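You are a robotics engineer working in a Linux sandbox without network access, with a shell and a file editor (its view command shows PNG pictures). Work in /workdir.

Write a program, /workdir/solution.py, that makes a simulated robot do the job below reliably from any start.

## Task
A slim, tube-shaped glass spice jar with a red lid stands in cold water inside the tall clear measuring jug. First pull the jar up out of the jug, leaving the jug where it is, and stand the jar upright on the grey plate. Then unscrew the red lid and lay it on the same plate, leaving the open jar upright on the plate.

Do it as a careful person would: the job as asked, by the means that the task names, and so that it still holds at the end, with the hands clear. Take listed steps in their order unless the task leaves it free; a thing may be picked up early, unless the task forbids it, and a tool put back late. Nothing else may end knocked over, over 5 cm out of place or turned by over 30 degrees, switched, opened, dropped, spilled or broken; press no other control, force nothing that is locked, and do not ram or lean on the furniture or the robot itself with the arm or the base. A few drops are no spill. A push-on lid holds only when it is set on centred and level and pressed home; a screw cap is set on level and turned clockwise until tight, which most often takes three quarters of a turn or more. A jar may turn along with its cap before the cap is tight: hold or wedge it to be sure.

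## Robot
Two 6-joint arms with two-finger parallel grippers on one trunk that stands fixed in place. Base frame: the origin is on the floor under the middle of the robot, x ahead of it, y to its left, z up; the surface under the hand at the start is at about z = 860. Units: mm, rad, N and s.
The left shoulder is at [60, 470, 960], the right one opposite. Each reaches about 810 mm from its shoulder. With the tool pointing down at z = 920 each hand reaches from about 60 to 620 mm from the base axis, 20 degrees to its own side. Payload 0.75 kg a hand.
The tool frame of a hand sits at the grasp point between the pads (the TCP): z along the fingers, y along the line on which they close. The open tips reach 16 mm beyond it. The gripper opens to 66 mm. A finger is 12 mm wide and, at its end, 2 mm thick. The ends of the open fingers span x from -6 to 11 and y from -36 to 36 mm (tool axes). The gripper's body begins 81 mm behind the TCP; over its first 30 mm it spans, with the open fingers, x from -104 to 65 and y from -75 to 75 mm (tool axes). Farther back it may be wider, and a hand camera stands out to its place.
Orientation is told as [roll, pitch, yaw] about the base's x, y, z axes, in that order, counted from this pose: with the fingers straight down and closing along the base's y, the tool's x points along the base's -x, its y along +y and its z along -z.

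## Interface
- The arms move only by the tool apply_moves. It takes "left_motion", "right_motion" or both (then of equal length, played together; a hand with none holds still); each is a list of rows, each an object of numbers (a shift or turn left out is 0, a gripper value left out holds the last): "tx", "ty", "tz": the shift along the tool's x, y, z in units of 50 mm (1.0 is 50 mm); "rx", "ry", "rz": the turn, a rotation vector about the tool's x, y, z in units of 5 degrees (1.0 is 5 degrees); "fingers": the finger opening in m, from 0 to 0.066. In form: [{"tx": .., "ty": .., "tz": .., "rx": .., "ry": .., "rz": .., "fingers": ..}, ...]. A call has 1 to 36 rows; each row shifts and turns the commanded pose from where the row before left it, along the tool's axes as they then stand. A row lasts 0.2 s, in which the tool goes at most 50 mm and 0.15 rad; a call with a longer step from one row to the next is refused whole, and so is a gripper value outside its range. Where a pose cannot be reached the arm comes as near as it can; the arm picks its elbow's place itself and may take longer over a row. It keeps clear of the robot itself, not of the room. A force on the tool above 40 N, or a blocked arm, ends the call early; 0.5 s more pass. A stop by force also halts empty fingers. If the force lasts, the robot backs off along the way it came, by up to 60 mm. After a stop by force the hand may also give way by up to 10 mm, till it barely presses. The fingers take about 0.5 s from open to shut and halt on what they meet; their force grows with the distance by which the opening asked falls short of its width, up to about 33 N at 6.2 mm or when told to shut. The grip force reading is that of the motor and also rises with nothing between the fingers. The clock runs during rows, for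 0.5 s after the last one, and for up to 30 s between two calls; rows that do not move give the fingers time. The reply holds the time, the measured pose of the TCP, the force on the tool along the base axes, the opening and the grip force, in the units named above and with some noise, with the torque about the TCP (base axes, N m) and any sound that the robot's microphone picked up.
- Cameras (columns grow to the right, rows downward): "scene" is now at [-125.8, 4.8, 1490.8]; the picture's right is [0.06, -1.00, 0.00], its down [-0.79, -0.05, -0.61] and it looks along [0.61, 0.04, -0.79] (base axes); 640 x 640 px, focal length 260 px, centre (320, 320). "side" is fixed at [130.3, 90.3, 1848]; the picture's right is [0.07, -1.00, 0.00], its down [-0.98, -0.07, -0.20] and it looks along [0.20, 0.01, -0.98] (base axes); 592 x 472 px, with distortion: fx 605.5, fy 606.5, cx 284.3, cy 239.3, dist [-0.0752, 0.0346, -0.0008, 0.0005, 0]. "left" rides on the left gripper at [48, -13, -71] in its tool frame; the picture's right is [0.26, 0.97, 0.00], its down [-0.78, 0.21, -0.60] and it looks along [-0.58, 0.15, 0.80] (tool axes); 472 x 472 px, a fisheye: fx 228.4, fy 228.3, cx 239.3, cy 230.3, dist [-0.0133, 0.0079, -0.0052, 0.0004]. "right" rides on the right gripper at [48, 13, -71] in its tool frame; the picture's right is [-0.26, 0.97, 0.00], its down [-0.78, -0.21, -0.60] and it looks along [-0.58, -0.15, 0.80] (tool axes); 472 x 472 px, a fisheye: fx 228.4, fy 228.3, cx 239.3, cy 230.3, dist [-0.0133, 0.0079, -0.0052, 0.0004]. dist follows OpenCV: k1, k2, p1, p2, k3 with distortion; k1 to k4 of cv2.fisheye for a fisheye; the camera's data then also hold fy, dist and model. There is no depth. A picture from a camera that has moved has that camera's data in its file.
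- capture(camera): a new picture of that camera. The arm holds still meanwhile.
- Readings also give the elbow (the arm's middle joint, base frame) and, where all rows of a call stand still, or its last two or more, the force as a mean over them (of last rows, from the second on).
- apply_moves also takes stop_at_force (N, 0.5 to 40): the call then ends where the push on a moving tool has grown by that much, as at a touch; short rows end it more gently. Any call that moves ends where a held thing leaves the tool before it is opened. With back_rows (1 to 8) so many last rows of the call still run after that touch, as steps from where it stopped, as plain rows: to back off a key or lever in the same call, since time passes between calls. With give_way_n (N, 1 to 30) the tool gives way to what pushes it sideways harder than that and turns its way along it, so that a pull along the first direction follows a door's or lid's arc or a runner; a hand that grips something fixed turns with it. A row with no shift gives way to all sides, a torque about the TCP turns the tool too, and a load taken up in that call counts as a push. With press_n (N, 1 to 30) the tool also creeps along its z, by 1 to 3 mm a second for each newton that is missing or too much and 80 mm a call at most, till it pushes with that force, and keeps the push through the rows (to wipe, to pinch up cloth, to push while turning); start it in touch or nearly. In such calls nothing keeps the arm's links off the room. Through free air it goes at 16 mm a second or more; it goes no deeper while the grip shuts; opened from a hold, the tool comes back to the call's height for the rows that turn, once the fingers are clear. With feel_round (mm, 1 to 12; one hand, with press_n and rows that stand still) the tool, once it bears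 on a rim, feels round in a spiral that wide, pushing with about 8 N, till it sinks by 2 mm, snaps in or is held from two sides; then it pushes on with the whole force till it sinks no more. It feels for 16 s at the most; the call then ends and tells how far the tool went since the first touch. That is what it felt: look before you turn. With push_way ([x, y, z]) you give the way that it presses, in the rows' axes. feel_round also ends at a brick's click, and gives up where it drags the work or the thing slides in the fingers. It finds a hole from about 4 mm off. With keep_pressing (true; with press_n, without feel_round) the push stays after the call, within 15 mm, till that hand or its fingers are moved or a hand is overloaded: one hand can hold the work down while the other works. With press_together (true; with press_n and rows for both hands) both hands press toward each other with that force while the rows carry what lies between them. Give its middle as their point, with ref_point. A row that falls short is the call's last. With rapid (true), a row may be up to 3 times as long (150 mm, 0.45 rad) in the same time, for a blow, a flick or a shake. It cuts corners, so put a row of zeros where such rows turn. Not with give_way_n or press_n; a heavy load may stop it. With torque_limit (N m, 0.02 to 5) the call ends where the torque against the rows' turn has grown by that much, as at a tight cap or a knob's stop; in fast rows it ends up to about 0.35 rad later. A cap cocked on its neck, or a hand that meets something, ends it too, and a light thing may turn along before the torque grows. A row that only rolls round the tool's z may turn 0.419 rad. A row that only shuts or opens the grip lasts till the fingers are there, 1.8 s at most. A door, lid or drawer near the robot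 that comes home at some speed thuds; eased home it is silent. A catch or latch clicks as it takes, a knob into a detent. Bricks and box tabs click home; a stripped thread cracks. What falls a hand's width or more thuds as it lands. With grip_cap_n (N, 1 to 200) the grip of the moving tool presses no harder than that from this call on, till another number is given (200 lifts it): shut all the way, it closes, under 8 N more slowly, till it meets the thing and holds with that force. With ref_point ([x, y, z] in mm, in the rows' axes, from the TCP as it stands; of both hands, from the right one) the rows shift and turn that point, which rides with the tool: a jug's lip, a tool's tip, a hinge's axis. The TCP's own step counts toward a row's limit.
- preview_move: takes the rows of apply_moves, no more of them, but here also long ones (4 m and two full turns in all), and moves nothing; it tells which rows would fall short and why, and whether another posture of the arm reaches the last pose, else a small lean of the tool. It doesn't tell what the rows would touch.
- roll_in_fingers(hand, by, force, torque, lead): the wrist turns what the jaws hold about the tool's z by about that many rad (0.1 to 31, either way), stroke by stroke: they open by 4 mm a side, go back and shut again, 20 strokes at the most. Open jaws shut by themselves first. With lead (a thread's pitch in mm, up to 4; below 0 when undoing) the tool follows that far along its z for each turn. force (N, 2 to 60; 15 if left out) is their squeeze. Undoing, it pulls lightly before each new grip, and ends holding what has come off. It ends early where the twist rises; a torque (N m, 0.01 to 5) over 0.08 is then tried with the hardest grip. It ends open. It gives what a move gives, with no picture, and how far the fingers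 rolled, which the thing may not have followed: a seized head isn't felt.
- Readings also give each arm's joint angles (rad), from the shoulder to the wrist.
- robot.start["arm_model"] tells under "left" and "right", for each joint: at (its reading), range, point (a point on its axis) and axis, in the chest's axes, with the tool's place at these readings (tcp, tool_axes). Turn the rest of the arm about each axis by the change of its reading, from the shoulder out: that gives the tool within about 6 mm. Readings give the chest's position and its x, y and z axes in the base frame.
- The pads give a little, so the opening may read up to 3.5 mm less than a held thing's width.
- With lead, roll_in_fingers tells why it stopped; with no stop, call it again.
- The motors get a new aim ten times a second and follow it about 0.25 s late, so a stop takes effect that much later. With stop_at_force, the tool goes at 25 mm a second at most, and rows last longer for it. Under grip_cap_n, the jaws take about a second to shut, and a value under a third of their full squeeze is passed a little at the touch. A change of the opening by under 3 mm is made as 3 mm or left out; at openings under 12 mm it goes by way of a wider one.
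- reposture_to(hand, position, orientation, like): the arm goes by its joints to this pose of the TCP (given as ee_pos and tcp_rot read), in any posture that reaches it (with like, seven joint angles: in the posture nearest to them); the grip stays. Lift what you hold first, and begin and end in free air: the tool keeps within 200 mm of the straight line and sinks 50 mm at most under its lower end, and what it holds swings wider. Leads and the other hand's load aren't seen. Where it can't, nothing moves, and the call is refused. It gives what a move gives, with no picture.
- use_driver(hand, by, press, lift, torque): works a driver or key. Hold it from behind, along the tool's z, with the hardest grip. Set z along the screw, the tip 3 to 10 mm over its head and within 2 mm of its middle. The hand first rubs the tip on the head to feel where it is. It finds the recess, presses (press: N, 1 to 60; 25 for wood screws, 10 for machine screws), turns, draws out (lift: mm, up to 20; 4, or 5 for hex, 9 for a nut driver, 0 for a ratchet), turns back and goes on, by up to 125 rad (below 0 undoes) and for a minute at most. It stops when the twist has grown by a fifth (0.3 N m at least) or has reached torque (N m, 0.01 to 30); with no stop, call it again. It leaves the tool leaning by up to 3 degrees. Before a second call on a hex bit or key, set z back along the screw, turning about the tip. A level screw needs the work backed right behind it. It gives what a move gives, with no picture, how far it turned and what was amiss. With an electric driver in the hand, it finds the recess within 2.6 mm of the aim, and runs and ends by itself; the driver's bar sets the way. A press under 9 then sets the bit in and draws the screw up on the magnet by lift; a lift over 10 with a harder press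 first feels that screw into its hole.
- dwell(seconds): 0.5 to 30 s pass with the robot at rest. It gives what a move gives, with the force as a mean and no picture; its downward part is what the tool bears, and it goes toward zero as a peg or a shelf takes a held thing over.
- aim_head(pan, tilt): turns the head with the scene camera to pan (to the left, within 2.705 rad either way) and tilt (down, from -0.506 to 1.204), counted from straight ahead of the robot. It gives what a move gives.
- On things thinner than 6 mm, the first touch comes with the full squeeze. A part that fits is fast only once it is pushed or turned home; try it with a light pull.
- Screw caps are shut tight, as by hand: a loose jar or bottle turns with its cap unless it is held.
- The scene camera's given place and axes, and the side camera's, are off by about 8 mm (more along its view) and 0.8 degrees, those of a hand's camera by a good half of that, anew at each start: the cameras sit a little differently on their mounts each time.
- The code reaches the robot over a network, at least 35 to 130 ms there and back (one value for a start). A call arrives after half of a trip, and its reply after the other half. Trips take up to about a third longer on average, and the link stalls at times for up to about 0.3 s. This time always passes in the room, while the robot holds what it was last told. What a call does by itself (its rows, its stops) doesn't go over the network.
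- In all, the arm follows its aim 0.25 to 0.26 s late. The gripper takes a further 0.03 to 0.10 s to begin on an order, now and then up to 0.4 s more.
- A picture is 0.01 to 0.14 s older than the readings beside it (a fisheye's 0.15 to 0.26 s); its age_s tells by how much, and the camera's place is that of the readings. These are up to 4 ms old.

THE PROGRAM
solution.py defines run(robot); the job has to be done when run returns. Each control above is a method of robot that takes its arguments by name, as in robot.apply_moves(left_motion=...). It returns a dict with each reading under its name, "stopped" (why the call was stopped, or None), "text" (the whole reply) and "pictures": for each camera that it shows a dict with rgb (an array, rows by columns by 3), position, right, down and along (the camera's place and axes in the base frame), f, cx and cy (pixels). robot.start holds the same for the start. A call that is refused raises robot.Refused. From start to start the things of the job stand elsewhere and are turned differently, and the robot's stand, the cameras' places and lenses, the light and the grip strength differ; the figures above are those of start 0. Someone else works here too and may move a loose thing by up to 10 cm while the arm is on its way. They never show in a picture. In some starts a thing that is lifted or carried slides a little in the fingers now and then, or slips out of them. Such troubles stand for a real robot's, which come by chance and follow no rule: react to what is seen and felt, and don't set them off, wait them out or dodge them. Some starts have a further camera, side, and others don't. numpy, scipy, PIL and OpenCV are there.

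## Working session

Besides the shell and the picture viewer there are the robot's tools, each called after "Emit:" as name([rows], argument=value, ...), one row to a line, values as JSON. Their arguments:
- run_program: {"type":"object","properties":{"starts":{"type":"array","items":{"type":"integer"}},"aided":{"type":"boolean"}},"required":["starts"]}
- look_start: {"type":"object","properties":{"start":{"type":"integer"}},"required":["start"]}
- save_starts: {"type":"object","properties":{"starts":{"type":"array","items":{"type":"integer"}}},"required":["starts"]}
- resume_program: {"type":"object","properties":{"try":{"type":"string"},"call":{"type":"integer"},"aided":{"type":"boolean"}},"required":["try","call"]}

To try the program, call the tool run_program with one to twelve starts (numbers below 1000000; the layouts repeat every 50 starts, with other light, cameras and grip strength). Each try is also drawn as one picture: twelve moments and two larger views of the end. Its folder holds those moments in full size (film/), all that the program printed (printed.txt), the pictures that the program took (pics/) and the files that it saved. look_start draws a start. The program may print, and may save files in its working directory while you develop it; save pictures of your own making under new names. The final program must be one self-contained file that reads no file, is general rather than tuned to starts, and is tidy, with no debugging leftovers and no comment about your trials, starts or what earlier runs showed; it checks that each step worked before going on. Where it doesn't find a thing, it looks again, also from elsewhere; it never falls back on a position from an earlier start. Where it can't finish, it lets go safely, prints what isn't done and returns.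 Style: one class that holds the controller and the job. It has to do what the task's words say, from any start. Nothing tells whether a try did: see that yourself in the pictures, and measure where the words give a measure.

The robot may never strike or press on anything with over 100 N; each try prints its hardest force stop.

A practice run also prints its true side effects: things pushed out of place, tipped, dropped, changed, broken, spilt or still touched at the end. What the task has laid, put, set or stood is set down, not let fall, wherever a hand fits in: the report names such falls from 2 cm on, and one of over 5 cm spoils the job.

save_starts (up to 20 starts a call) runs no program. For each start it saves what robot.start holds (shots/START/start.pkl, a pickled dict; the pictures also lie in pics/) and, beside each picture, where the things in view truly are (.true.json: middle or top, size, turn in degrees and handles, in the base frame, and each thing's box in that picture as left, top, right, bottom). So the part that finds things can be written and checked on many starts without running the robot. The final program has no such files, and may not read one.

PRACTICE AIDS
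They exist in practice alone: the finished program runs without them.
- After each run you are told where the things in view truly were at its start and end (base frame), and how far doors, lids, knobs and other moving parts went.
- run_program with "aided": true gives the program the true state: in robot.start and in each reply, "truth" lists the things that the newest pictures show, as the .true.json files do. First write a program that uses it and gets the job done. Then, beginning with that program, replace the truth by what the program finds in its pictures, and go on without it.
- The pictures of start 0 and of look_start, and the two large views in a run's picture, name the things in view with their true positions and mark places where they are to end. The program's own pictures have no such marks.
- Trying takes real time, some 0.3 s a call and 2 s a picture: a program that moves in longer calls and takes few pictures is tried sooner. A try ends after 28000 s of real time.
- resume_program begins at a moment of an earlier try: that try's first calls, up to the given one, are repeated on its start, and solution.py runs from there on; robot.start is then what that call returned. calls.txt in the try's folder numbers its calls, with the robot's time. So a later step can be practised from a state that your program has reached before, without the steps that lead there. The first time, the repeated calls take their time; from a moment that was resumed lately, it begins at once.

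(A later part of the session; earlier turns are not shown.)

Emit:
run_program(starts=[130936,140002,140117,140221,140324,140426,140500,140601,140703,140804,140906,141007], aided=true)

```text
start 130936: the program ran to its end; ended at 352 s after 221 calls; force stops 0; side effects: none; picture: runs/073_start130936/film.png
truly, at the start (base frame, mm): saffron jar middle [440.0, 78.0, 914.0], turned -90.0 degrees; side plate middle [438.0, -150.0, 870.0], turned 110.0 degrees; lid middle [440.0, 78.0, 958.0], turned -90.0 degrees; measuring jug middle [455.0, 78.0, 932.0], turned 0.0 degrees; utensil drawer middle [513.0, 60.0, 742.0], slid to 0.0 (shut 0.0, open 340.0); dish of chopped pistachios middle [650.0, 200.0, 875.0], turned -90.0 degrees
truly, at the end (base frame, mm): saffron jar middle [460.0, -141.0, 916.0], turned -145.0 degrees; side plate middle [440.0, -151.0, 870.0], turned 113.0 degrees; lid middle [407.0, -179.0, 875.0], turned -145.0 degrees; measuring jug middle [455.0, 78.0, 932.0], turned 0.0 degrees; pestle middle [630.0, 378.0, 879.0], turned -82.0 degrees
truly, parts that move: utensil drawer slides from 0 (shut) to 340 (open) mm: 0 at the start, 0 to 0 on the way, 0 at the end
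Done: the open jar and its lid are on the plate.

start 140002: the program ran to its end; ended at 328 s after 211 calls; force stops 0; side effects: none; picture: runs/073_start140002/film.png
truly, at the start (base frame, mm): saffron jar middle [490.0, 214.0, 914.0], turned -90.0 degrees; side plate middle [459.0, 11.0, 870.0], turned 11.0 degrees; lid middle [490.0, 214.0, 958.0], turned -90.0 degrees; measuring jug middle [505.0, 214.0, 932.0], turned 0.0 degrees; dish of chopped pistachios middle [700.0, 250.0, 875.0], turned -90.0 degrees; utensil drawer middle [563.0, 110.0, 742.0], slid to 0.0 (shut 0.0, open 340.0); pestle middle [680.0, 514.0, 879.0], turned -82.0 degrees
truly, at the end (base frame, mm): saffron jar middle [481.0, -18.0, 916.0], turned -111.0 degrees; side plate middle [459.0, 12.0, 870.0], turned 12.0 degrees; measuring jug middle [505.0, 214.0, 932.0], turned 0.0 degrees; lid middle [443.0, 30.0, 875.0], turned -149.0 degrees
truly, parts that move: utensil drawer slides from 0 (shut) to 340 (open) mm: 0 at the start, 0 to 0 on the way, 0 at the end
Done: the open jar and its lid are on the plate.

start 140117: the program ran to its end; ended at 350 s after 220 calls; force stops 0; side effects: none; picture: runs/073_start140117/film.png
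truly, at the start (base frame, mm): saffron jar middle [490.0, 250.0, 914.0], turned -90.0 degrees; side plate middle [457.0, -13.0, 870.0], turned -44.0 degrees; lid middle [490.0, 250.0, 958.0], turned -90.0 degrees; measuring jug middle [505.0, 250.0, 932.0], turned 0.0 degrees
truly, at the end (base frame, mm): saffron jar middle [472.0, 11.0, 916.0], turned -123.0 degrees; side plate middle [457.0, -13.0, 870.0], turned -44.0 degrees; measuring jug middle [505.0, 250.0, 932.0], turned 0.0 degrees; lid middle [429.0, -40.0, 875.0], turned -154.0 degrees
truly, parts that move: utensil drawer slides from 0 (shut) to 340 (open) mm: 0 at the start, 0 to 0 on the way, 0 at the end
Done: the open jar and its lid are on the plate.

start 140221: the program ran to its end; ended at 303 s after 205 calls; force stops 0; side effects: none; picture: runs/073_start140221/film.png
truly, at the start (base frame, mm): saffron jar middle [390.0, 82.0, 914.0], turned -90.0 degrees; side plate middle [328.0, -228.0, 870.0], turned 75.0 degrees; lid middle [390.0, 82.0, 958.0], turned -90.0 degrees; measuring jug middle [405.0, 82.0, 932.0], turned 0.0 degrees; utensil drawer middle [463.0, 110.0, 742.0], slid to 0.0 (shut 0.0, open 340.0); dish of chopped pistachios middle [600.0, 250.0, 875.0], turned -90.0 degrees
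truly, at the end (base frame, mm): saffron jar middle [341.0, -216.0, 916.0], turned -161.0 degrees; side plate middle [328.0, -228.0, 870.0], turned 75.0 degrees; lid middle [292.0, -257.0, 875.0], turned -141.0 degrees; measuring jug middle [405.0, 82.0, 932.0], turned 0.0 degrees; pestle middle [580.0, 382.0, 879.0], turned -82.0 degrees; dish of chopped pistachios middle [600.0, 250.0, 875.0], turned -90.0 degrees
truly, parts that move: utensil drawer slides from 0 (shut) to 340 (open) mm: 0 at the start, 0 to 0 on the way, 0 at the end; linen drawer slides from 0 (shut) to 340 (open) mm: 0 at the start, 0 to 0 on the way, 0 at the end
Done: the open jar and its lid are on the plate.

start 140324: the program ran to its end; ended at 358 s after 226 calls; force stops 0; side effects: none; picture: runs/073_start140324/film.png
truly, at the start (base frame, mm): saffron jar middle [440.0, 113.0, 914.0], turned -90.0 degrees; side plate middle [402.0, -158.0, 870.0], turned 165.0 degrees; lid middle [440.0, 113.0, 958.0], turned -90.0 degrees; measuring jug middle [455.0, 113.0, 932.0], turned 0.0 degrees; dish of chopped pistachios middle [650.0, 250.0, 875.0], turned -90.0 degrees; pestle middle [630.0, 413.0, 879.0], turned -82.0 degrees; utensil drawer middle [513.0, 110.0, 742.0], slid to 0.0 (shut 0.0, open 340.0)
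truly, at the end (base frame, mm): saffron jar middle [419.0, -142.0, 916.0], turned -144.0 degrees; side plate middle [403.0, -157.0, 870.0], turned 165.0 degrees; lid middle [374.0, -186.0, 875.0], turned -131.0 degrees; measuring jug middle [455.0, 113.0, 932.0], turned 0.0 degrees; pestle middle [630.0, 413.0, 879.0], turned -82.0 degrees
truly, parts that move: utensil drawer slides from 0 (shut) to 340 (open) mm: 0 at the start, 0 to 0 on the way, 0 at the end; linen drawer slides from 0 (shut) to 340 (open) mm: 0 at the start, 0 to 0 on the way, 0 at the end
Trouble in loosen_lid: stopped in row 11 (right hand): the held thing left the tool; the commanded pose is now the measured one
Done: the open jar and its lid are on the plate.

start 140426: the program ran to its end; ended at 354 s after 227 calls; force stops 0; side effects: none; picture: runs/073_start140426/film.png
truly, at the start (base frame, mm): saffron jar middle [390.0, 243.0, 914.0], turned -90.0 degrees; side plate middle [378.0, 46.0, 870.0], turned -16.0 degrees; lid middle [390.0, 243.0, 958.0], turned -90.0 degrees; measuring jug middle [405.0, 243.0, 932.0], turned 0.0 degrees; spatula middle [630.0, -385.0, 864.0], turned -8.0 degrees; linen drawer middle [463.0, -520.0, 742.0], slid to 0.0 (shut 0.0, open 340.0); teaspoon middle [640.0, -445.0, 867.0], turned -5.0 degrees; nankhatai round middle [600.0, -705.0, 873.0], turned 10.0 degrees; dish of chopped pistachios middle [600.0, 300.0, 875.0], turned -90.0 degrees; pestle middle [580.0, 543.0, 879.0], turned -82.0 degrees; nankhatai round middle [710.0, -705.0, 873.0], turned -172.0 degrees; nankhatai round middle [600.0, -815.0, 873.0], turned 160.0 degrees
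truly, at the end (base frame, mm): saffron jar middle [387.0, 29.0, 916.0], turned 41.0 degrees; side plate middle [378.0, 46.0, 870.0], turned -16.0 degrees; measuring jug middle [404.0, 243.0, 932.0], turned 1.0 degrees; lid middle [348.0, 75.0, 875.0], turned 30.0 degrees; dish of chopped pistachios middle [600.0, 300.0, 875.0], turned -90.0 degrees; spatula middle [630.0, -385.0, 864.0], turned -8.0 degrees
truly, parts that move: linen drawer slides from 0 (shut) to 340 (open) mm: 0 at the start, 0 to 0 on the way, 0 at the end; utensil drawer slides from 0 (shut) to 340 (open) mm: 0 at the start, 0 to 0 on the way, 0 at the end
Trouble in stand_jar: stopped in row 9 (left hand): the held thing left the tool; the commanded pose is now the measured one
Done: the open jar and its lid are on the plate.

start 140500: the program ran to its end; ended at 336 s after 218 calls; force stops 0; side effects: none; picture: runs/073_start140500/film.png
truly, at the start (base frame, mm): saffron jar middle [381.0, 200.0, 914.0], turned -90.0 degrees; side plate middle [384.0, -5.0, 870.0], turned 97.0 degrees; lid middle [381.0, 200.0, 958.0], turned -90.0 degrees; measuring jug middle [396.0, 200.0, 932.0], turned 0.0 degrees; linen drawer middle [513.0, -520.0, 742.0], slid to 0.0 (shut 0.0, open 340.0); spatula middle [680.0, -385.0, 864.0], turned -8.0 degrees; teaspoon middle [690.0, -445.0, 867.0], turned -5.0 degrees; pestle middle [571.0, 500.0, 879.0], turned -82.0 degrees
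truly, at the end (base frame, mm): saffron jar middle [401.0, 20.0, 916.0], turned -131.0 degrees; side plate middle [383.0, -5.0, 870.0], turned 97.0 degrees; measuring jug middle [396.0, 200.0, 932.0], turned 0.0 degrees; pestle middle [571.0, 500.0, 879.0], turned -82.0 degrees; lid middle [343.0, -22.0, 875.0], turned -135.0 degrees
truly, parts that move: linen drawer slides from 0 (shut) to 340 (open) mm: 0 at the start, 0 to 0 on the way, 0 at the end; utensil drawer slides from 0 (shut) to 340 (open) mm: 0 at the start, 0 to 0 on the way, 0 at the end
Done: the open jar and its lid are on the plate.

start 140601: the program ran to its end; ended at 314 s after 206 calls; force stops 0; side effects: none; picture: runs/073_start140601/film.png
truly, at the start (base frame, mm): saffron jar middle [440.0, 190.0, 914.0], turned -90.0 degrees; side plate middle [394.0, -65.0, 870.0], turned 68.0 degrees; lid middle [440.0, 190.0, 958.0], turned -90.0 degrees; measuring jug middle [455.0, 190.0, 932.0], turned 0.0 degrees; utensil drawer middle [513.0, 110.0, 742.0], slid to 0.0 (shut 0.0, open 340.0)
truly, at the end (base frame, mm): saffron jar middle [405.0, -54.0, 916.0], turned -147.0 degrees; side plate middle [392.0, -64.0, 870.0], turned 66.0 degrees; measuring jug middle [455.0, 190.0, 932.0], turned 0.0 degrees; lid middle [362.0, -102.0, 875.0], turned -122.0 degrees
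truly, parts that move: utensil drawer slides from 0 (shut) to 340 (open) mm: 0 at the start, 0 to 0 on the way, 0 at the end
Done: the open jar and its lid are on the plate.

start 140703: the program ran to its end; ended at 329 s after 202 calls; force stops 0; side effects: none; picture: runs/073_start140703/film.png
truly, at the start (base frame, mm): saffron jar middle [440.0, 66.0, 914.0], turned -90.0 degrees; side plate middle [437.0, -189.0, 870.0], turned 113.0 degrees; lid middle [440.0, 66.0, 958.0], turned -90.0 degrees; measuring jug middle [455.0, 66.0, 932.0], turned 0.0 degrees; utensil drawer middle [513.0, 60.0, 742.0], slid to 0.0 (shut 0.0, open 340.0)
truly, at the end (base frame, mm): saffron jar middle [451.0, -177.0, 916.0], turned -150.0 degrees; side plate middle [437.0, -189.0, 870.0], turned 113.0 degrees; lid middle [401.0, -218.0, 875.0], turned -143.0 degrees; measuring jug middle [455.0, 66.0, 932.0], turned 0.0 degrees; pestle middle [630.0, 366.0, 879.0], turned -82.0 degrees
truly, parts that move: utensil drawer slides from 0 (shut) to 340 (open) mm: 0 at the start, 0 to 0 on the way, 0 at the end; linen drawer slides from 0 (shut) to 340 (open) mm: 0 at the start, 0 to 0 on the way, 0 at the end
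Done: the open jar and its lid are on the plate.

start 140804: the program ran to its end; ended at 338 s after 214 calls; force stops 0; side effects: none; picture: runs/073_start140804/film.png
truly, at the start (base frame, mm): saffron jar middle [440.0, 104.0, 914.0], turned -90.0 degrees; side plate middle [408.0, -278.0, 870.0], turned -178.0 degrees; lid middle [440.0, 104.0, 958.0], turned -90.0 degrees; measuring jug middle [455.0, 104.0, 932.0], turned 0.0 degrees; dish of chopped pistachios middle [650.0, 250.0, 875.0], turned -90.0 degrees; utensil drawer middle [513.0, 110.0, 742.0], slid to 0.0 (shut 0.0, open 340.0)
truly, at the end (base frame, mm): saffron jar middle [433.0, -277.0, 916.0], turned -158.0 degrees; side plate middle [409.0, -281.0, 870.0], turned -175.0 degrees; lid middle [373.0, -298.0, 875.0], turned -153.0 degrees; measuring jug middle [455.0, 104.0, 932.0], turned 0.0 degrees; pestle middle [630.0, 404.0, 879.0], turned -82.0 degrees
truly, parts that move: utensil drawer slides from 0 (shut) to 340 (open) mm: 0 at the start, 0 to 0 on the way, 0 at the end; linen drawer slides from 0 (shut) to 340 (open) mm: 0 at the start, 0 to 0 on the way, 0 at the end
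Done: the open jar and its lid are on the plate.

start 140906: the program ran to its end; ended at 329 s after 213 calls; force stops 0; side effects: none; picture: runs/073_start140906/film.png
truly, at the start (base frame, mm): saffron jar middle [490.0, 117.0, 914.0], turned -90.0 degrees; side plate middle [449.0, -134.0, 870.0], turned 14.0 degrees; lid middle [490.0, 117.0, 958.0], turned -90.0 degrees; measuring jug middle [505.0, 117.0, 932.0], turned 0.0 degrees; dish of chopped pistachios middle [700.0, 250.0, 875.0], turned -90.0 degrees; utensil drawer middle [563.0, 110.0, 742.0], slid to 0.0 (shut 0.0, open 340.0); pestle middle [680.0, 417.0, 879.0], turned -82.0 degrees
truly, at the end (base frame, mm): saffron jar middle [460.0, -119.0, 916.0], turned -167.0 degrees; side plate middle [449.0, -134.0, 870.0], turned 14.0 degrees; lid middle [405.0, -155.0, 875.0], turned -152.0 degrees; measuring jug middle [505.0, 117.0, 932.0], turned 0.0 degrees
truly, parts that move: utensil drawer slides from 0 (shut) to 340 (open) mm: 0 at the start, 0 to 0 on the way, 0 at the end
Done: the open jar and its lid are on the plate.

start 141007: the program ran to its end; ended at 312 s after 209 calls; force stops 0; side effects: none; picture: runs/073_start141007/film.png
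truly, at the start (base frame, mm): saffron jar middle [440.0, 187.0, 914.0], turned -90.0 degrees; side plate middle [422.0, -123.0, 870.0], turned 96.0 degrees; lid middle [440.0, 187.0, 958.0], turned -90.0 degrees; measuring jug middle [455.0, 187.0, 932.0], turned 0.0 degrees; utensil drawer middle [513.0, 110.0, 742.0], slid to 0.0 (shut 0.0, open 340.0); dish of chopped pistachios middle [650.0, 250.0, 875.0], turned -90.0 degrees
truly, at the end (base frame, mm): saffron jar middle [442.0, -114.0, 916.0], turned -169.0 degrees; side plate middle [422.0, -124.0, 870.0], turned 98.0 degrees; measuring jug middle [455.0, 187.0, 932.0], turned 0.0 degrees; lid middle [390.0, -153.0, 875.0], turned -147.0 degrees
truly, parts that move: utensil drawer slides from 0 (shut) to 340 (open) mm: 0 at the start, 0 to 0 on the way, 0 at the end
Done: the open jar and its lid are on the plate.
```

```bash
cd /workdir && ls && ls src && cp src/core.py src/core_v13.py && cp src/job.py src/job_v13.py && cat mkfinal.sh && sh mkfinal.sh && wc -l solution.py && python3 -m py_compile solution.py && echo ok
```

```text
__pycache__
mk.sh
mkfinal.sh
out
pics
runs
shots
solution.py
src
start0
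tools
core.py
core_old.py
core_v10.py
core_v11.py
core_v12.py
core_v2.py
core_v3.py
core_v4.py
core_v5.py
core_v6.py
core_v7.py
core_v8.py
core_v9.py
devbase.py
exp1.py
exp10.py
exp11.py
exp12.py
exp13.py
exp14.py
exp15.py
exp16.py
exp17.py
exp18.py
exp19.py
exp2.py
exp20.py
exp21.py
exp3.py
exp4.py
exp5.py
exp6.py
exp7.py
exp8.py
exp9.py
full.py
job.py
job_old.py
job_v10.py
job_v11.py
job_v12.py
job_v3.py
job_v4.py
job_v5.py
job_v6.py
job_v7.py
job_v8.py
job_v9.py
plate.py
whole.py
cat src/core.py src/job.py > src/whole.py; (cat src/whole.py; printf '\n\ndef run(robot):\n    JarJob(robot).run()\n') > solution.py; python3 -m py_compile solution.py
1242 solution.py
ok
```

```bash
cd /workdir && sed -n 1,420p solution.py
```

```text
"""Pull the spice jar out of the jug, stand it on the plate, unscrew its lid and lay the lid beside it.

The hand nearest to the plate is the worker. A tight lid turns the jar along, so the worker loosens it while the
other hand, the holder, has the jar before the chest. The lid comes off once the jar is back on the plate.

Lengths are in mm, angles in rad. A pose is (position, axes). A jar is (middle of the lid's top, axis).
"""
from types import SimpleNamespace

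import cv2
import numpy as np
from scipy.ndimage import map_coordinates
from scipy.optimize import least_squares
from scipy.spatial.transform import Rotation

HANDS = ("left", "right")
UP = np.array([0.0, 0.0, 1.0])
TOOL_DOWN = np.diag([-1.0, 1.0, -1.0])
COMPASS = np.exp(2j * np.pi * np.arange(60) / 60).view(float).reshape(-1, 2)

# The things. Round shapes are rings of (depth under the lid's top, radius).
JAR_HEIGHT, LID_HEIGHT, THREAD_PITCH = 103.0, 18.0, 4.0
LID = ((0.0, 17.8), (1.5, 19.3), (18.0, 19.3))
SPICE = ((96.0, 20.5), (99.7, 20.2))
JUG_FLOOR_Z, JUG_RIM_Z, WATER_DEPTH, WATER_RADIUS = 864.0, 1005.0, 57.0, 52.0
PLATE_RADIUS, PLATE_FLOOR_Z, PLATE_RIM_Z = 99.7, 866.5, 880.0
WORK_AREA, WORK_RADIUS, LYING_Z = np.array([430.0, 0.0, 0.0]), 480.0, 888.0
WHITE = np.float32([1.015, 1.0, 0.98])

# The way of working. The loosening turn is shorter than the thread.
CARRY_Z, BODY_DEPTH, JUG_LEAN, LID_LEAN = JUG_RIM_Z + 28, 30.0, 0.1, 0.3
LOOSENING, STROKE, STROKE_PUSH_N = 3.5, 1.4, 8
JAR_OFF_CENTRE, LID_FROM_JAR = 15.0, 62.0
BEFORE_CHEST = np.array([200.0, 0.0, 957.0])

# The robot. The parts of a hand are in the tool's axes, with the fingers shut.
LINK, ARM_REACH, WRIST_TO_TCP, PAD_X = 303.0, 570.0, 200.0, 3.6
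FINGER_EDGES = (((-1.2, 0.2, 16.0), (-21.4, 5.7, -40.0)), ((14.8, 15.4, -15.0), (8.4, 2.4, 16.0)),
                ((7.0, 0.2, 16.0), (0.2, 0.2, 16.0)))
FINGER_CORNERS = np.array([(21, 27, -31), (-20, 5.3, -35), (-1.2, 2.4, 16), (8.4, 2.4, 16)])
BLADE = [(-1.2, 0, 16), (8.4, 0, 16), (8.4, 2.4, 16), (14.8, 15.4, -15), (20, 5, -30), (20, 22, -30), (-24, 6, -46)]
KNUCKLE = [(x, y, z) for x, z in ((21, -31), (29, -40), (29, -50), (22, -66), (-24, -66), (-24, -46))
           for y in (5.5, 27)]
CAMERA_PLACE, CAMERA_CORNER = np.array([48.2, -12.8, -71.2]), np.array([65.0, 0.0, -85.0])
CAMERA_AXES = np.array([[0.2562, 0.9666, 0.0], [-0.7758, 0.2056, -0.5966], [-0.5767, 0.1529, 0.8026]])


def norm(v):
    return np.linalg.norm(v, axis=-1)


def unit(v):
    return v / norm(v)[..., None]


def at_height(point, z):
    return np.array([point[0], point[1], z])


def turn(rotvec):
    return Rotation.from_rotvec(rotvec).as_matrix()


def turn_between(a, b):
    return Rotation.from_matrix(b @ a.T).as_rotvec()


def nearest_rotation(m):
    u, _, vt = np.linalg.svd(m)
    return u @ vt


def leaning(heading, lean, axis=UP):
    """Tool axes that point down along an axis, with the tips swung toward the heading by lean."""
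    y = unit(np.cross(axis, heading))
    z = np.cross(y, axis) * np.sin(lean) - axis * np.cos(lean)
    return np.column_stack([np.cross(y, z), y, z])


def pads_at(point, axes):
    return point - PAD_X * axes[:, 0], axes


def ring(centre, radius, axis=UP, count=90):
    a = unit(np.cross(axis, [0.3, 0.9, 0.1]))
    t = np.linspace(0, 2 * np.pi, count, endpoint=False)[:, None]
    return centre + radius * (np.cos(t) * a + np.sin(t) * np.cross(axis, a))


def sample(image, uv):
    return map_coordinates(image, [uv[..., 1], uv[..., 0]], order=1, mode="nearest")


def to_pixels(view, local):
    k = view.dist
    if view.fisheye:
        r = np.hypot(local[..., 0], local[..., 1]) + 1e-9
        t = np.arctan2(r, local[..., 2])
        bent = t * np.polyval([k[3], k[2], k[1], k[0], 1.0], np.minimum(t, 1.6) ** 2)
        return local[..., :2] * (bent / r)[..., None] * view.f + view.centre
    x, y = np.moveaxis(local[..., :2] / np.maximum(local[..., 2:], 1e-6), -1, 0)
    r2 = x * x + y * y
    gain = np.polyval([k[4], k[1], k[0], 1.0], np.minimum(r2, 1.5))
    bent = [x * gain + 2 * k[2] * x * y + k[3] * (r2 + 2 * x * x),
            y * gain + 2 * k[3] * x * y + k[2] * (r2 + 2 * y * y)]
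    return np.stack(bent, -1) * view.f + view.centre


def project(view, points):
    return to_pixels(view, (points - view.position) @ view.axes)


def rays(view, uv):
    wanted = (np.asarray(uv, float) - view.centre) / view.f
    flat = wanted.copy()
    for _ in range(10):
        if view.fisheye:
            t = norm(flat)[..., None] + 1e-9
            local = np.concatenate([flat * np.sin(t) / t, np.cos(t)], -1)
        else:
            local = np.concatenate([flat, np.ones_like(flat[..., :1])], -1)
        flat += wanted - (to_pixels(view, local) - view.centre) / view.f
    return unit(local) @ view.axes.T


def on_level(view, uv, z):
    way = rays(view, uv)
    return view.position + way * (z - view.position[2]) / np.minimum(way[..., 2:], -1e-3)


def outline(view, top, axis, shape):
    """The outermost pixel of a round shape in each direction of the compass."""
    uv = project(view, np.vstack([ring(top - axis * depth, radius, axis) for depth, radius in shape]))
    return uv[(uv @ COMPASS.T).argmax(0)]


def white_balanced(rgb):
    """The picture without its colour cast, as judged from its bright and nearly grey pixels."""
    pixels = rgb.reshape(-1, 3)[::7]
    least, most = pixels.min(1), pixels.max(1)
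    pixels = pixels[(least > 90) & (most < 250) & (least > 0.7 * most)]
    if len(pixels) < 500:
        return rgb
    pixels = pixels[pixels[:, 1] >= np.median(pixels[:, 1])]
    return rgb * WHITE / np.median(pixels / pixels[:, 1:2], 0)


def red_edge(view, rim, gap):
    """How well rims lie on the edge of something red, across a gap that points outward."""
    return np.clip(sample(view.red, rim - gap) - sample(view.red, rim + gap), -0.1, 0.25).mean(-1)


def robust_fit(misses, start, doubt):
    """Parameters that make most of the misses small, each held toward zero as far as its doubt is small."""
    def costs(change):
        miss = misses(change)
        return np.r_[np.sign(miss) * np.sqrt(np.log1p(miss ** 2)), change / doubt]
    return least_squares(costs, start, x_scale=np.minimum(doubt, 10.0)).x


class JarJob:
    def __init__(self, robot):
        self.robot = robot
        self.state = dict(robot.start)
        self.fixed_cameras = sorted(camera for camera in robot.start["pictures"] if camera not in HANDS)
        self.head = np.array(robot.start["pictures"]["scene"]["position"], float)
        self.plate = self.jug = self.plumb = self.jar_offset = self.seat = self.worker = self.holder = None
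        self.stood = self.loosened = self.lid_off = self.plate_lost = False
        self.failures = self.catches = 0
        self.arm = {}
        for hand, side in zip(HANDS, (1, -1)):
            flip = np.array([1, side, 1])
            self.arm[hand] = SimpleNamespace(
                side=side, other=HANDS[side > 0], load=None, load_height=None, calibrated=False,
                shoulder=np.add(robot.start["chest position"], robot.start["arm_model"][hand]["point"][1]),
                camera_place=CAMERA_PLACE * flip,
                camera_axes=nearest_rotation((CAMERA_AXES * flip * [[side], [1], [1]]).T))
            self.forget_aim(hand)

    # ---- Moving

    def call(self, control, **args):
        reply = getattr(self.robot, control)(**args)
        self.state.update(reply)
        return reply

    def pose(self, hand):
        axes = Rotation.from_euler("xyz", self.state[hand + "_tcp_rot"]).as_matrix() @ TOOL_DOWN
        return np.array(self.state[hand + "_ee_pos"], float), axes

    def opening(self, hand):
        return self.state[hand + "_opening"]

    def forget_aim(self, hand):
        arm = self.arm[hand]
        arm.aim, arm.lead, arm.twist = self.pose(hand), np.zeros(3), np.eye(3)

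    def aim_for(self, hand, position, axes):
        """The command that brings the soft arm to a pose."""
        arm = self.arm[hand]
        return position + arm.lead, arm.twist @ axes

    def rows(self, hand, aims, step):
        """The rows that take the command through a list of poses, in steps of a given length at most."""
        position, axes = self.arm[hand].aim
        rows = []
        for goal, goal_axes in aims:
            spin = turn_between(axes, goal_axes)
            count = int(max(norm(goal - position) / step, norm(spin) / 0.12)) + 1
            for _ in range(count):
                values = np.r_[axes.T @ (goal - position) / 50, np.degrees(axes.T @ spin) / 5] / count
                rows.append(dict(zip(("tx", "ty", "tz", "rx", "ry", "rz"), values.tolist())))
                axes = turn(spin / count) @ axes
            position = goal
        self.arm[hand].aim = position, axes
        return rows

    def play(self, hand, rows, **options):
        for first in range(0, len(rows), 36):
            reply = self.call("apply_moves", **{hand + "_motion": rows[first:first + 36]}, **options)
            too_far = "tx" in rows[0] and any("out of reach" in key for key in reply)
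            if reply["stopped"] or too_far:
                self.forget_aim(hand)
                raise RuntimeError(reply["stopped"] or f"the {hand} hand falls short")

    def move(self, hand, path, step=25.0):
        self.play(hand, self.rows(hand, [self.aim_for(hand, *pose) for pose in path], step))

    def wound_back(self, hand, position, axes):
        """A command from which every joint reaches the given one with its friction taken up the same way."""
        shoulder, wrist = self.arm[hand].shoulder, position - WRIST_TO_TCP * axes[:, 2]
        span, hinge = wrist - shoulder, np.cross(UP, self.outward(hand, wrist))
        elbow = shoulder + span / 2 + np.sqrt(max(LINK ** 2 - span @ span / 4, 0)) * unit(np.cross(span, hinge))
        fold = 0.022 if axes[2, 2] > -0.5 else -0.022
        lift = 0.028 + 0.035 * norm(span[:2]) / 1000
        joints = (wrist, -0.01 * hinge), (elbow, fold * hinge), (shoulder, -lift * hinge), (shoulder, 0.01 * UP)
        for point, spin in joints:
            position, axes = point + turn(spin) @ (position - point), turn(spin) @ axes
        return position, axes

    def settle(self, hand, position, axes, within=2.0, step=25.0, via=()):
        """Go to a pose, and correct the command until the hand really is there."""
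        arm = self.arm[hand]
        for _ in range(4):
            aim = self.aim_for(hand, position, axes)
            rows = self.rows(hand, [self.aim_for(hand, *pose) for pose in via] + [self.wound_back(hand, *aim)], step)
            self.play(hand, rows + [{}, {}] + self.rows(hand, [aim], 10.0) + [{}])
            now, now_axes = self.pose(hand)
            arm.lead, arm.twist, via = aim[0] - now, aim[1] @ now_axes.T, ()
            if norm(arm.lead) > 45:
                self.forget_aim(hand)
                raise RuntimeError(f"the {hand} arm is held up")
            if norm(now - position) < within and norm(turn_between(now_axes, axes)) < 0.025:
                return

    def ease_to(self, hand, position, axes):
        """Go a short way to a pose where there is no room to overshoot, and make up for what falls short."""
        self.move(hand, [(position, axes)], 8.0)
        for _ in range(2):
            short = np.clip(position - self.pose(hand)[0], -4, [4, 4, 0])
            if norm(short) > 2.0:
                self.arm[hand].lead += short
                self.move(hand, [(position, axes)], 4.0)

    def swing(self, hand, position, axes):
        """Go by the joints: the only way between pointing down and pointing sideways, past the straight wrist."""
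        like = np.array(self.state[hand + "_joint angles"]) * [1, 1, 0, 1, 0, 0, 0]
        orientation = Rotation.from_matrix(axes @ TOOL_DOWN).as_euler("xyz")
        stopped = self.call("reposture_to", hand=hand, position=position.tolist(),
                            orientation=orientation.tolist(), like=like.tolist())["stopped"]
        self.forget_aim(hand)
        if stopped:
            raise RuntimeError(stopped)
        self.arm[hand].aim = position, axes

    def fingers(self, hand, width, force=200):
        self.play(hand, [{"fingers": width / 1000}, {}], grip_cap_n=force)

    def outward(self, hand, point):
        return unit((point - self.arm[hand].shoulder) * [1, 1, 0])

    def heading_along(self, hand, point, way):
        """The heading of a hand at a point that is as near to a given way as the wrist can roll."""
        outward = self.outward(hand, point)
        return turn(UP * np.clip(np.arctan2(np.cross(outward, way)[2], outward @ way), -2.85, 2.85)) @ outward

    def distance(self, hand, point):
        return norm((point - self.arm[hand].shoulder)[:2])

    def drawn_in(self, hand, point, distance):
        """The point, drawn toward the shoulder until it lies within a distance of it."""
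        return point - self.outward(hand, point) * max(self.distance(hand, point) - distance, 0)

    def nearest_hand(self, point):
        return min(HANDS, key=lambda hand: self.distance(hand, point))

    def sideways(self, hand):
        return self.state[hand + "_joint angles"][5] < 0.3

    def reaching(self, hand, point, axes, tool_point=(PAD_X, 0, 0)):
        """The pose with a point of the tool at a place, tilted toward the shoulder as far as the arm's reach needs."""
        hinge = np.cross(self.outward(hand, point), UP)
        for tilt in np.arange(0, 1.0, 0.01):
            tilted = turn(hinge * tilt) @ axes
            position = point - tilted @ tool_point
            if norm(position - WRIST_TO_TCP * tilted[:, 2] - self.arm[hand].shoulder) < ARM_REACH:
                return position, tilted
        raise RuntimeError(f"the {hand} hand does not reach far enough")

    def from_above(self, hand, point, lean=0.0, axis=UP):
        return self.reaching(hand, point, leaning(self.outward(hand, point), lean, axis))

    def rest_pose(self, hand):
        return self.from_above(hand, self.arm[hand].shoulder + [200, -110 * self.arm[hand].side, 160])

    def turning_pose(self, hand, toward):
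        return self.from_above(hand, self.arm[hand].shoulder + self.outward(hand, toward) * 270 + UP * 150)

    def rise(self, hand):
        """Draw a hand that points down straight up, off what is between its fingers and out of the jug."""
        position, axes = self.pose(hand)
        places = position + np.outer((0.15, 0.4, 0.7, 1), UP * max(65, JUG_RIM_Z + 60 - position[2]))
        path = [self.reaching(hand, place, axes, np.zeros(3)) for place in places]
        self.move(hand, path + [self.from_above(hand, places[-1])], 15.0)

    def back_off(self, hand):
        """Draw a hand that points sideways back, off what is between its fingers."""
        position, axes = self.pose(hand)
        back = np.clip(self.distance(hand, position) - 320, 0, 100) * unit(at_height(axes[:, 2], 0))
        position[2] = max(position[2] + 5, PLATE_RIM_Z + 65)
        self.move(hand, [(position, axes), (position - back + UP * 20, axes)], 15.0)

    def withdraw(self, hand):
        """Take an empty hand to its place of rest."""
        if self.sideways(hand):
            if self.pose(hand)[0][2] < 1050:
                self.back_off(hand)
                position, axes = self.pose(hand)
                self.move(hand, [(at_height(position, 1035), leaning(axes[:, 2], 1.35))], 15.0)
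            self.swing(hand, *self.turning_pose(hand, self.pose(hand)[0]))
        elif self.pose(hand)[0][2] < 1090:
            self.rise(hand)
        self.move(hand, [self.rest_pose(hand)], 35.0)

    # ---- Seeing

    def look(self, camera):
        return self.make_view(camera, self.robot.capture(camera=camera)["pictures"][camera])

    def make_view(self, camera, picture):
        """A picture with its camera's model, and maps of how red each pixel is and of what the hand hides."""
        rgb = white_balanced(np.asarray(picture["rgb"], np.float32))
        r, g, b = np.moveaxis(cv2.GaussianBlur(rgb, (0, 0), 0.8), -1, 0)
        orange, crimson = np.maximum(g - b, 0), np.maximum(b - g, 0)
        view = SimpleNamespace(
            camera=camera, rgb=rgb, grey=(r + g + b) / 3, red=np.maximum(r - g - orange - 8 * crimson, 0) / (r + 40),
            hidden=np.pad(np.zeros_like(r[2:, 2:]), 1, constant_values=1),
            fisheye=picture.get("model") == "fisheye", dist=picture.get("dist", np.zeros(5)),
            f=np.array([picture["f"], picture.get("fy", picture["f"])]),
            centre=np.array([picture["cx"], picture["cy"]]), position=np.array(picture["position"], float),
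            axes=nearest_rotation(np.array([picture["right"], picture["down"], picture["along"]], float).T))
        if camera in HANDS:
            arm, (position, axes) = self.arm[camera], self.pose(camera)
            if not arm.calibrated and not arm.load:
                self.calibrate(view)
            view.position, view.axes = position + axes @ arm.camera_place, axes @ arm.camera_axes
            view.hidden = np.maximum(view.hidden, self.own_hand(view))
        return view

    def own_hand(self, view):
        """The pixels of a hand camera that show its own hand, or nothing."""
        arm, gap = self.arm[view.camera], [0, self.opening(view.camera) / 2, 0]
        mask = np.ones(view.grey.shape, np.uint8)
        cv2.circle(mask, tuple(view.centre.astype(int).tolist()), 243, 0, -1)
        parts = [np.add(part, gap) * [1, side, 1] for part in (BLADE, KNUCKLE) for side in (-1, 1)]
        parts.append(np.array([(x, y, z) for x in (-24, 20) for y in (-75, 75) for z in (-64, -66)]))
        parts.append(np.array([(x, y, z) for x in (-104, 0) for y in (-75, 75) for z in (-66, -110)]))
        for corners in parts:
            lines = np.linspace(corners[:, None], corners[None], 12).reshape(12, -1, 3)
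            uv = np.round(to_pixels(view, (lines - arm.camera_place) @ arm.camera_axes)).astype(np.int32)
            part = np.zeros_like(mask)
            cv2.polylines(part, list(np.ascontiguousarray(uv.transpose(1, 0, 2))), False, 1)
            cv2.drawContours(mask, cv2.findContours(part, cv2.RETR_EXTERNAL, cv2.CHAIN_APPROX_SIMPLE)[0], -1, 1, -1)
        return cv2.dilate(mask, np.ones((7, 7), np.uint8))

    def calibrate(self, view):
        """Find how a camera sits on its hand from the edges of the fingers."""
        def pixels(shift, spin=np.zeros(3)):
            return to_pixels(view, (points - arm.camera_place - shift[..., None, :]) @ turn(spin) @ arm.camera_axes)

        def misses(change):
            return ((edges - pixels(change[:3], change[3:])) * out).sum(1)

        arm, gap = self.arm[view.camera], [0, self.opening(view.camera) / 2, 0]
        lines = np.array([np.linspace(a, b, 14)[1:-1] + gap for a, b in FINGER_EDGES])
        points = np.vstack([*lines, *lines[:, ::-1] * [1, -1, 1]])
        along = unit(np.gradient(pixels(np.zeros(3)).reshape(6, -1, 2), axis=1)).reshape(-1, 2)
        out = along[:, ::-1] * [-1, 1]
        light, span = np.log(view.grey + 30), np.arange(-14.0, 14.1)
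        shifts = np.stack(np.meshgrid(span, span, span), -1).reshape(-1, 3)
        uv = pixels(shifts)
        scores = np.clip(sample(light, uv + 2.5 * out) - sample(light, uv - 2.5 * out), -0.3, 0.5).sum(1)
        change = np.r_[shifts[scores.argmax()], 0, 0, 0]
        for _ in range(3):
            probes = pixels(change[:3], change[3:])[:, None] + out[:, None] * np.arange(-4, 4.1, 0.25)[:, None]
            rise = sample(view.grey, probes + 0.7 * out[:, None]) - sample(view.grey, probes - 0.7 * out[:, None])
            edges, seen = probes[np.arange(len(probes)), rise.argmax(1)], rise.max(1) > 10
            change = robust_fit(lambda c: misses(c) * seen / 0.5, change, np.repeat([20, 0.01], 3))
        if np.reshape(seen & (np.abs(misses(change)) < 1.0), (6, -1)).mean(1).min() > 0.4:
            arm.camera_place, arm.camera_axes = arm.camera_place + change[:3], turn(change[3:]) @ arm.camera_axes
            arm.calibrated = True

    def red_blobs(self, view, place, within):
        """Places at the height of a given one where a red patch has the size of the lid, the nearest first."""
        found = []
        for level in (0.25, 0.12):
            for patch in cv2.findContours((view.red > level).astype(np.uint8), cv2.RETR_LIST, cv2.CHAIN_APPROX_NONE)[0]:
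                hull = cv2.moments(cv2.convexHull(patch))
                if hull["m00"] > 25:
                    centre = np.array([hull["m10"], hull["m01"]]) / hull["m00"]
```

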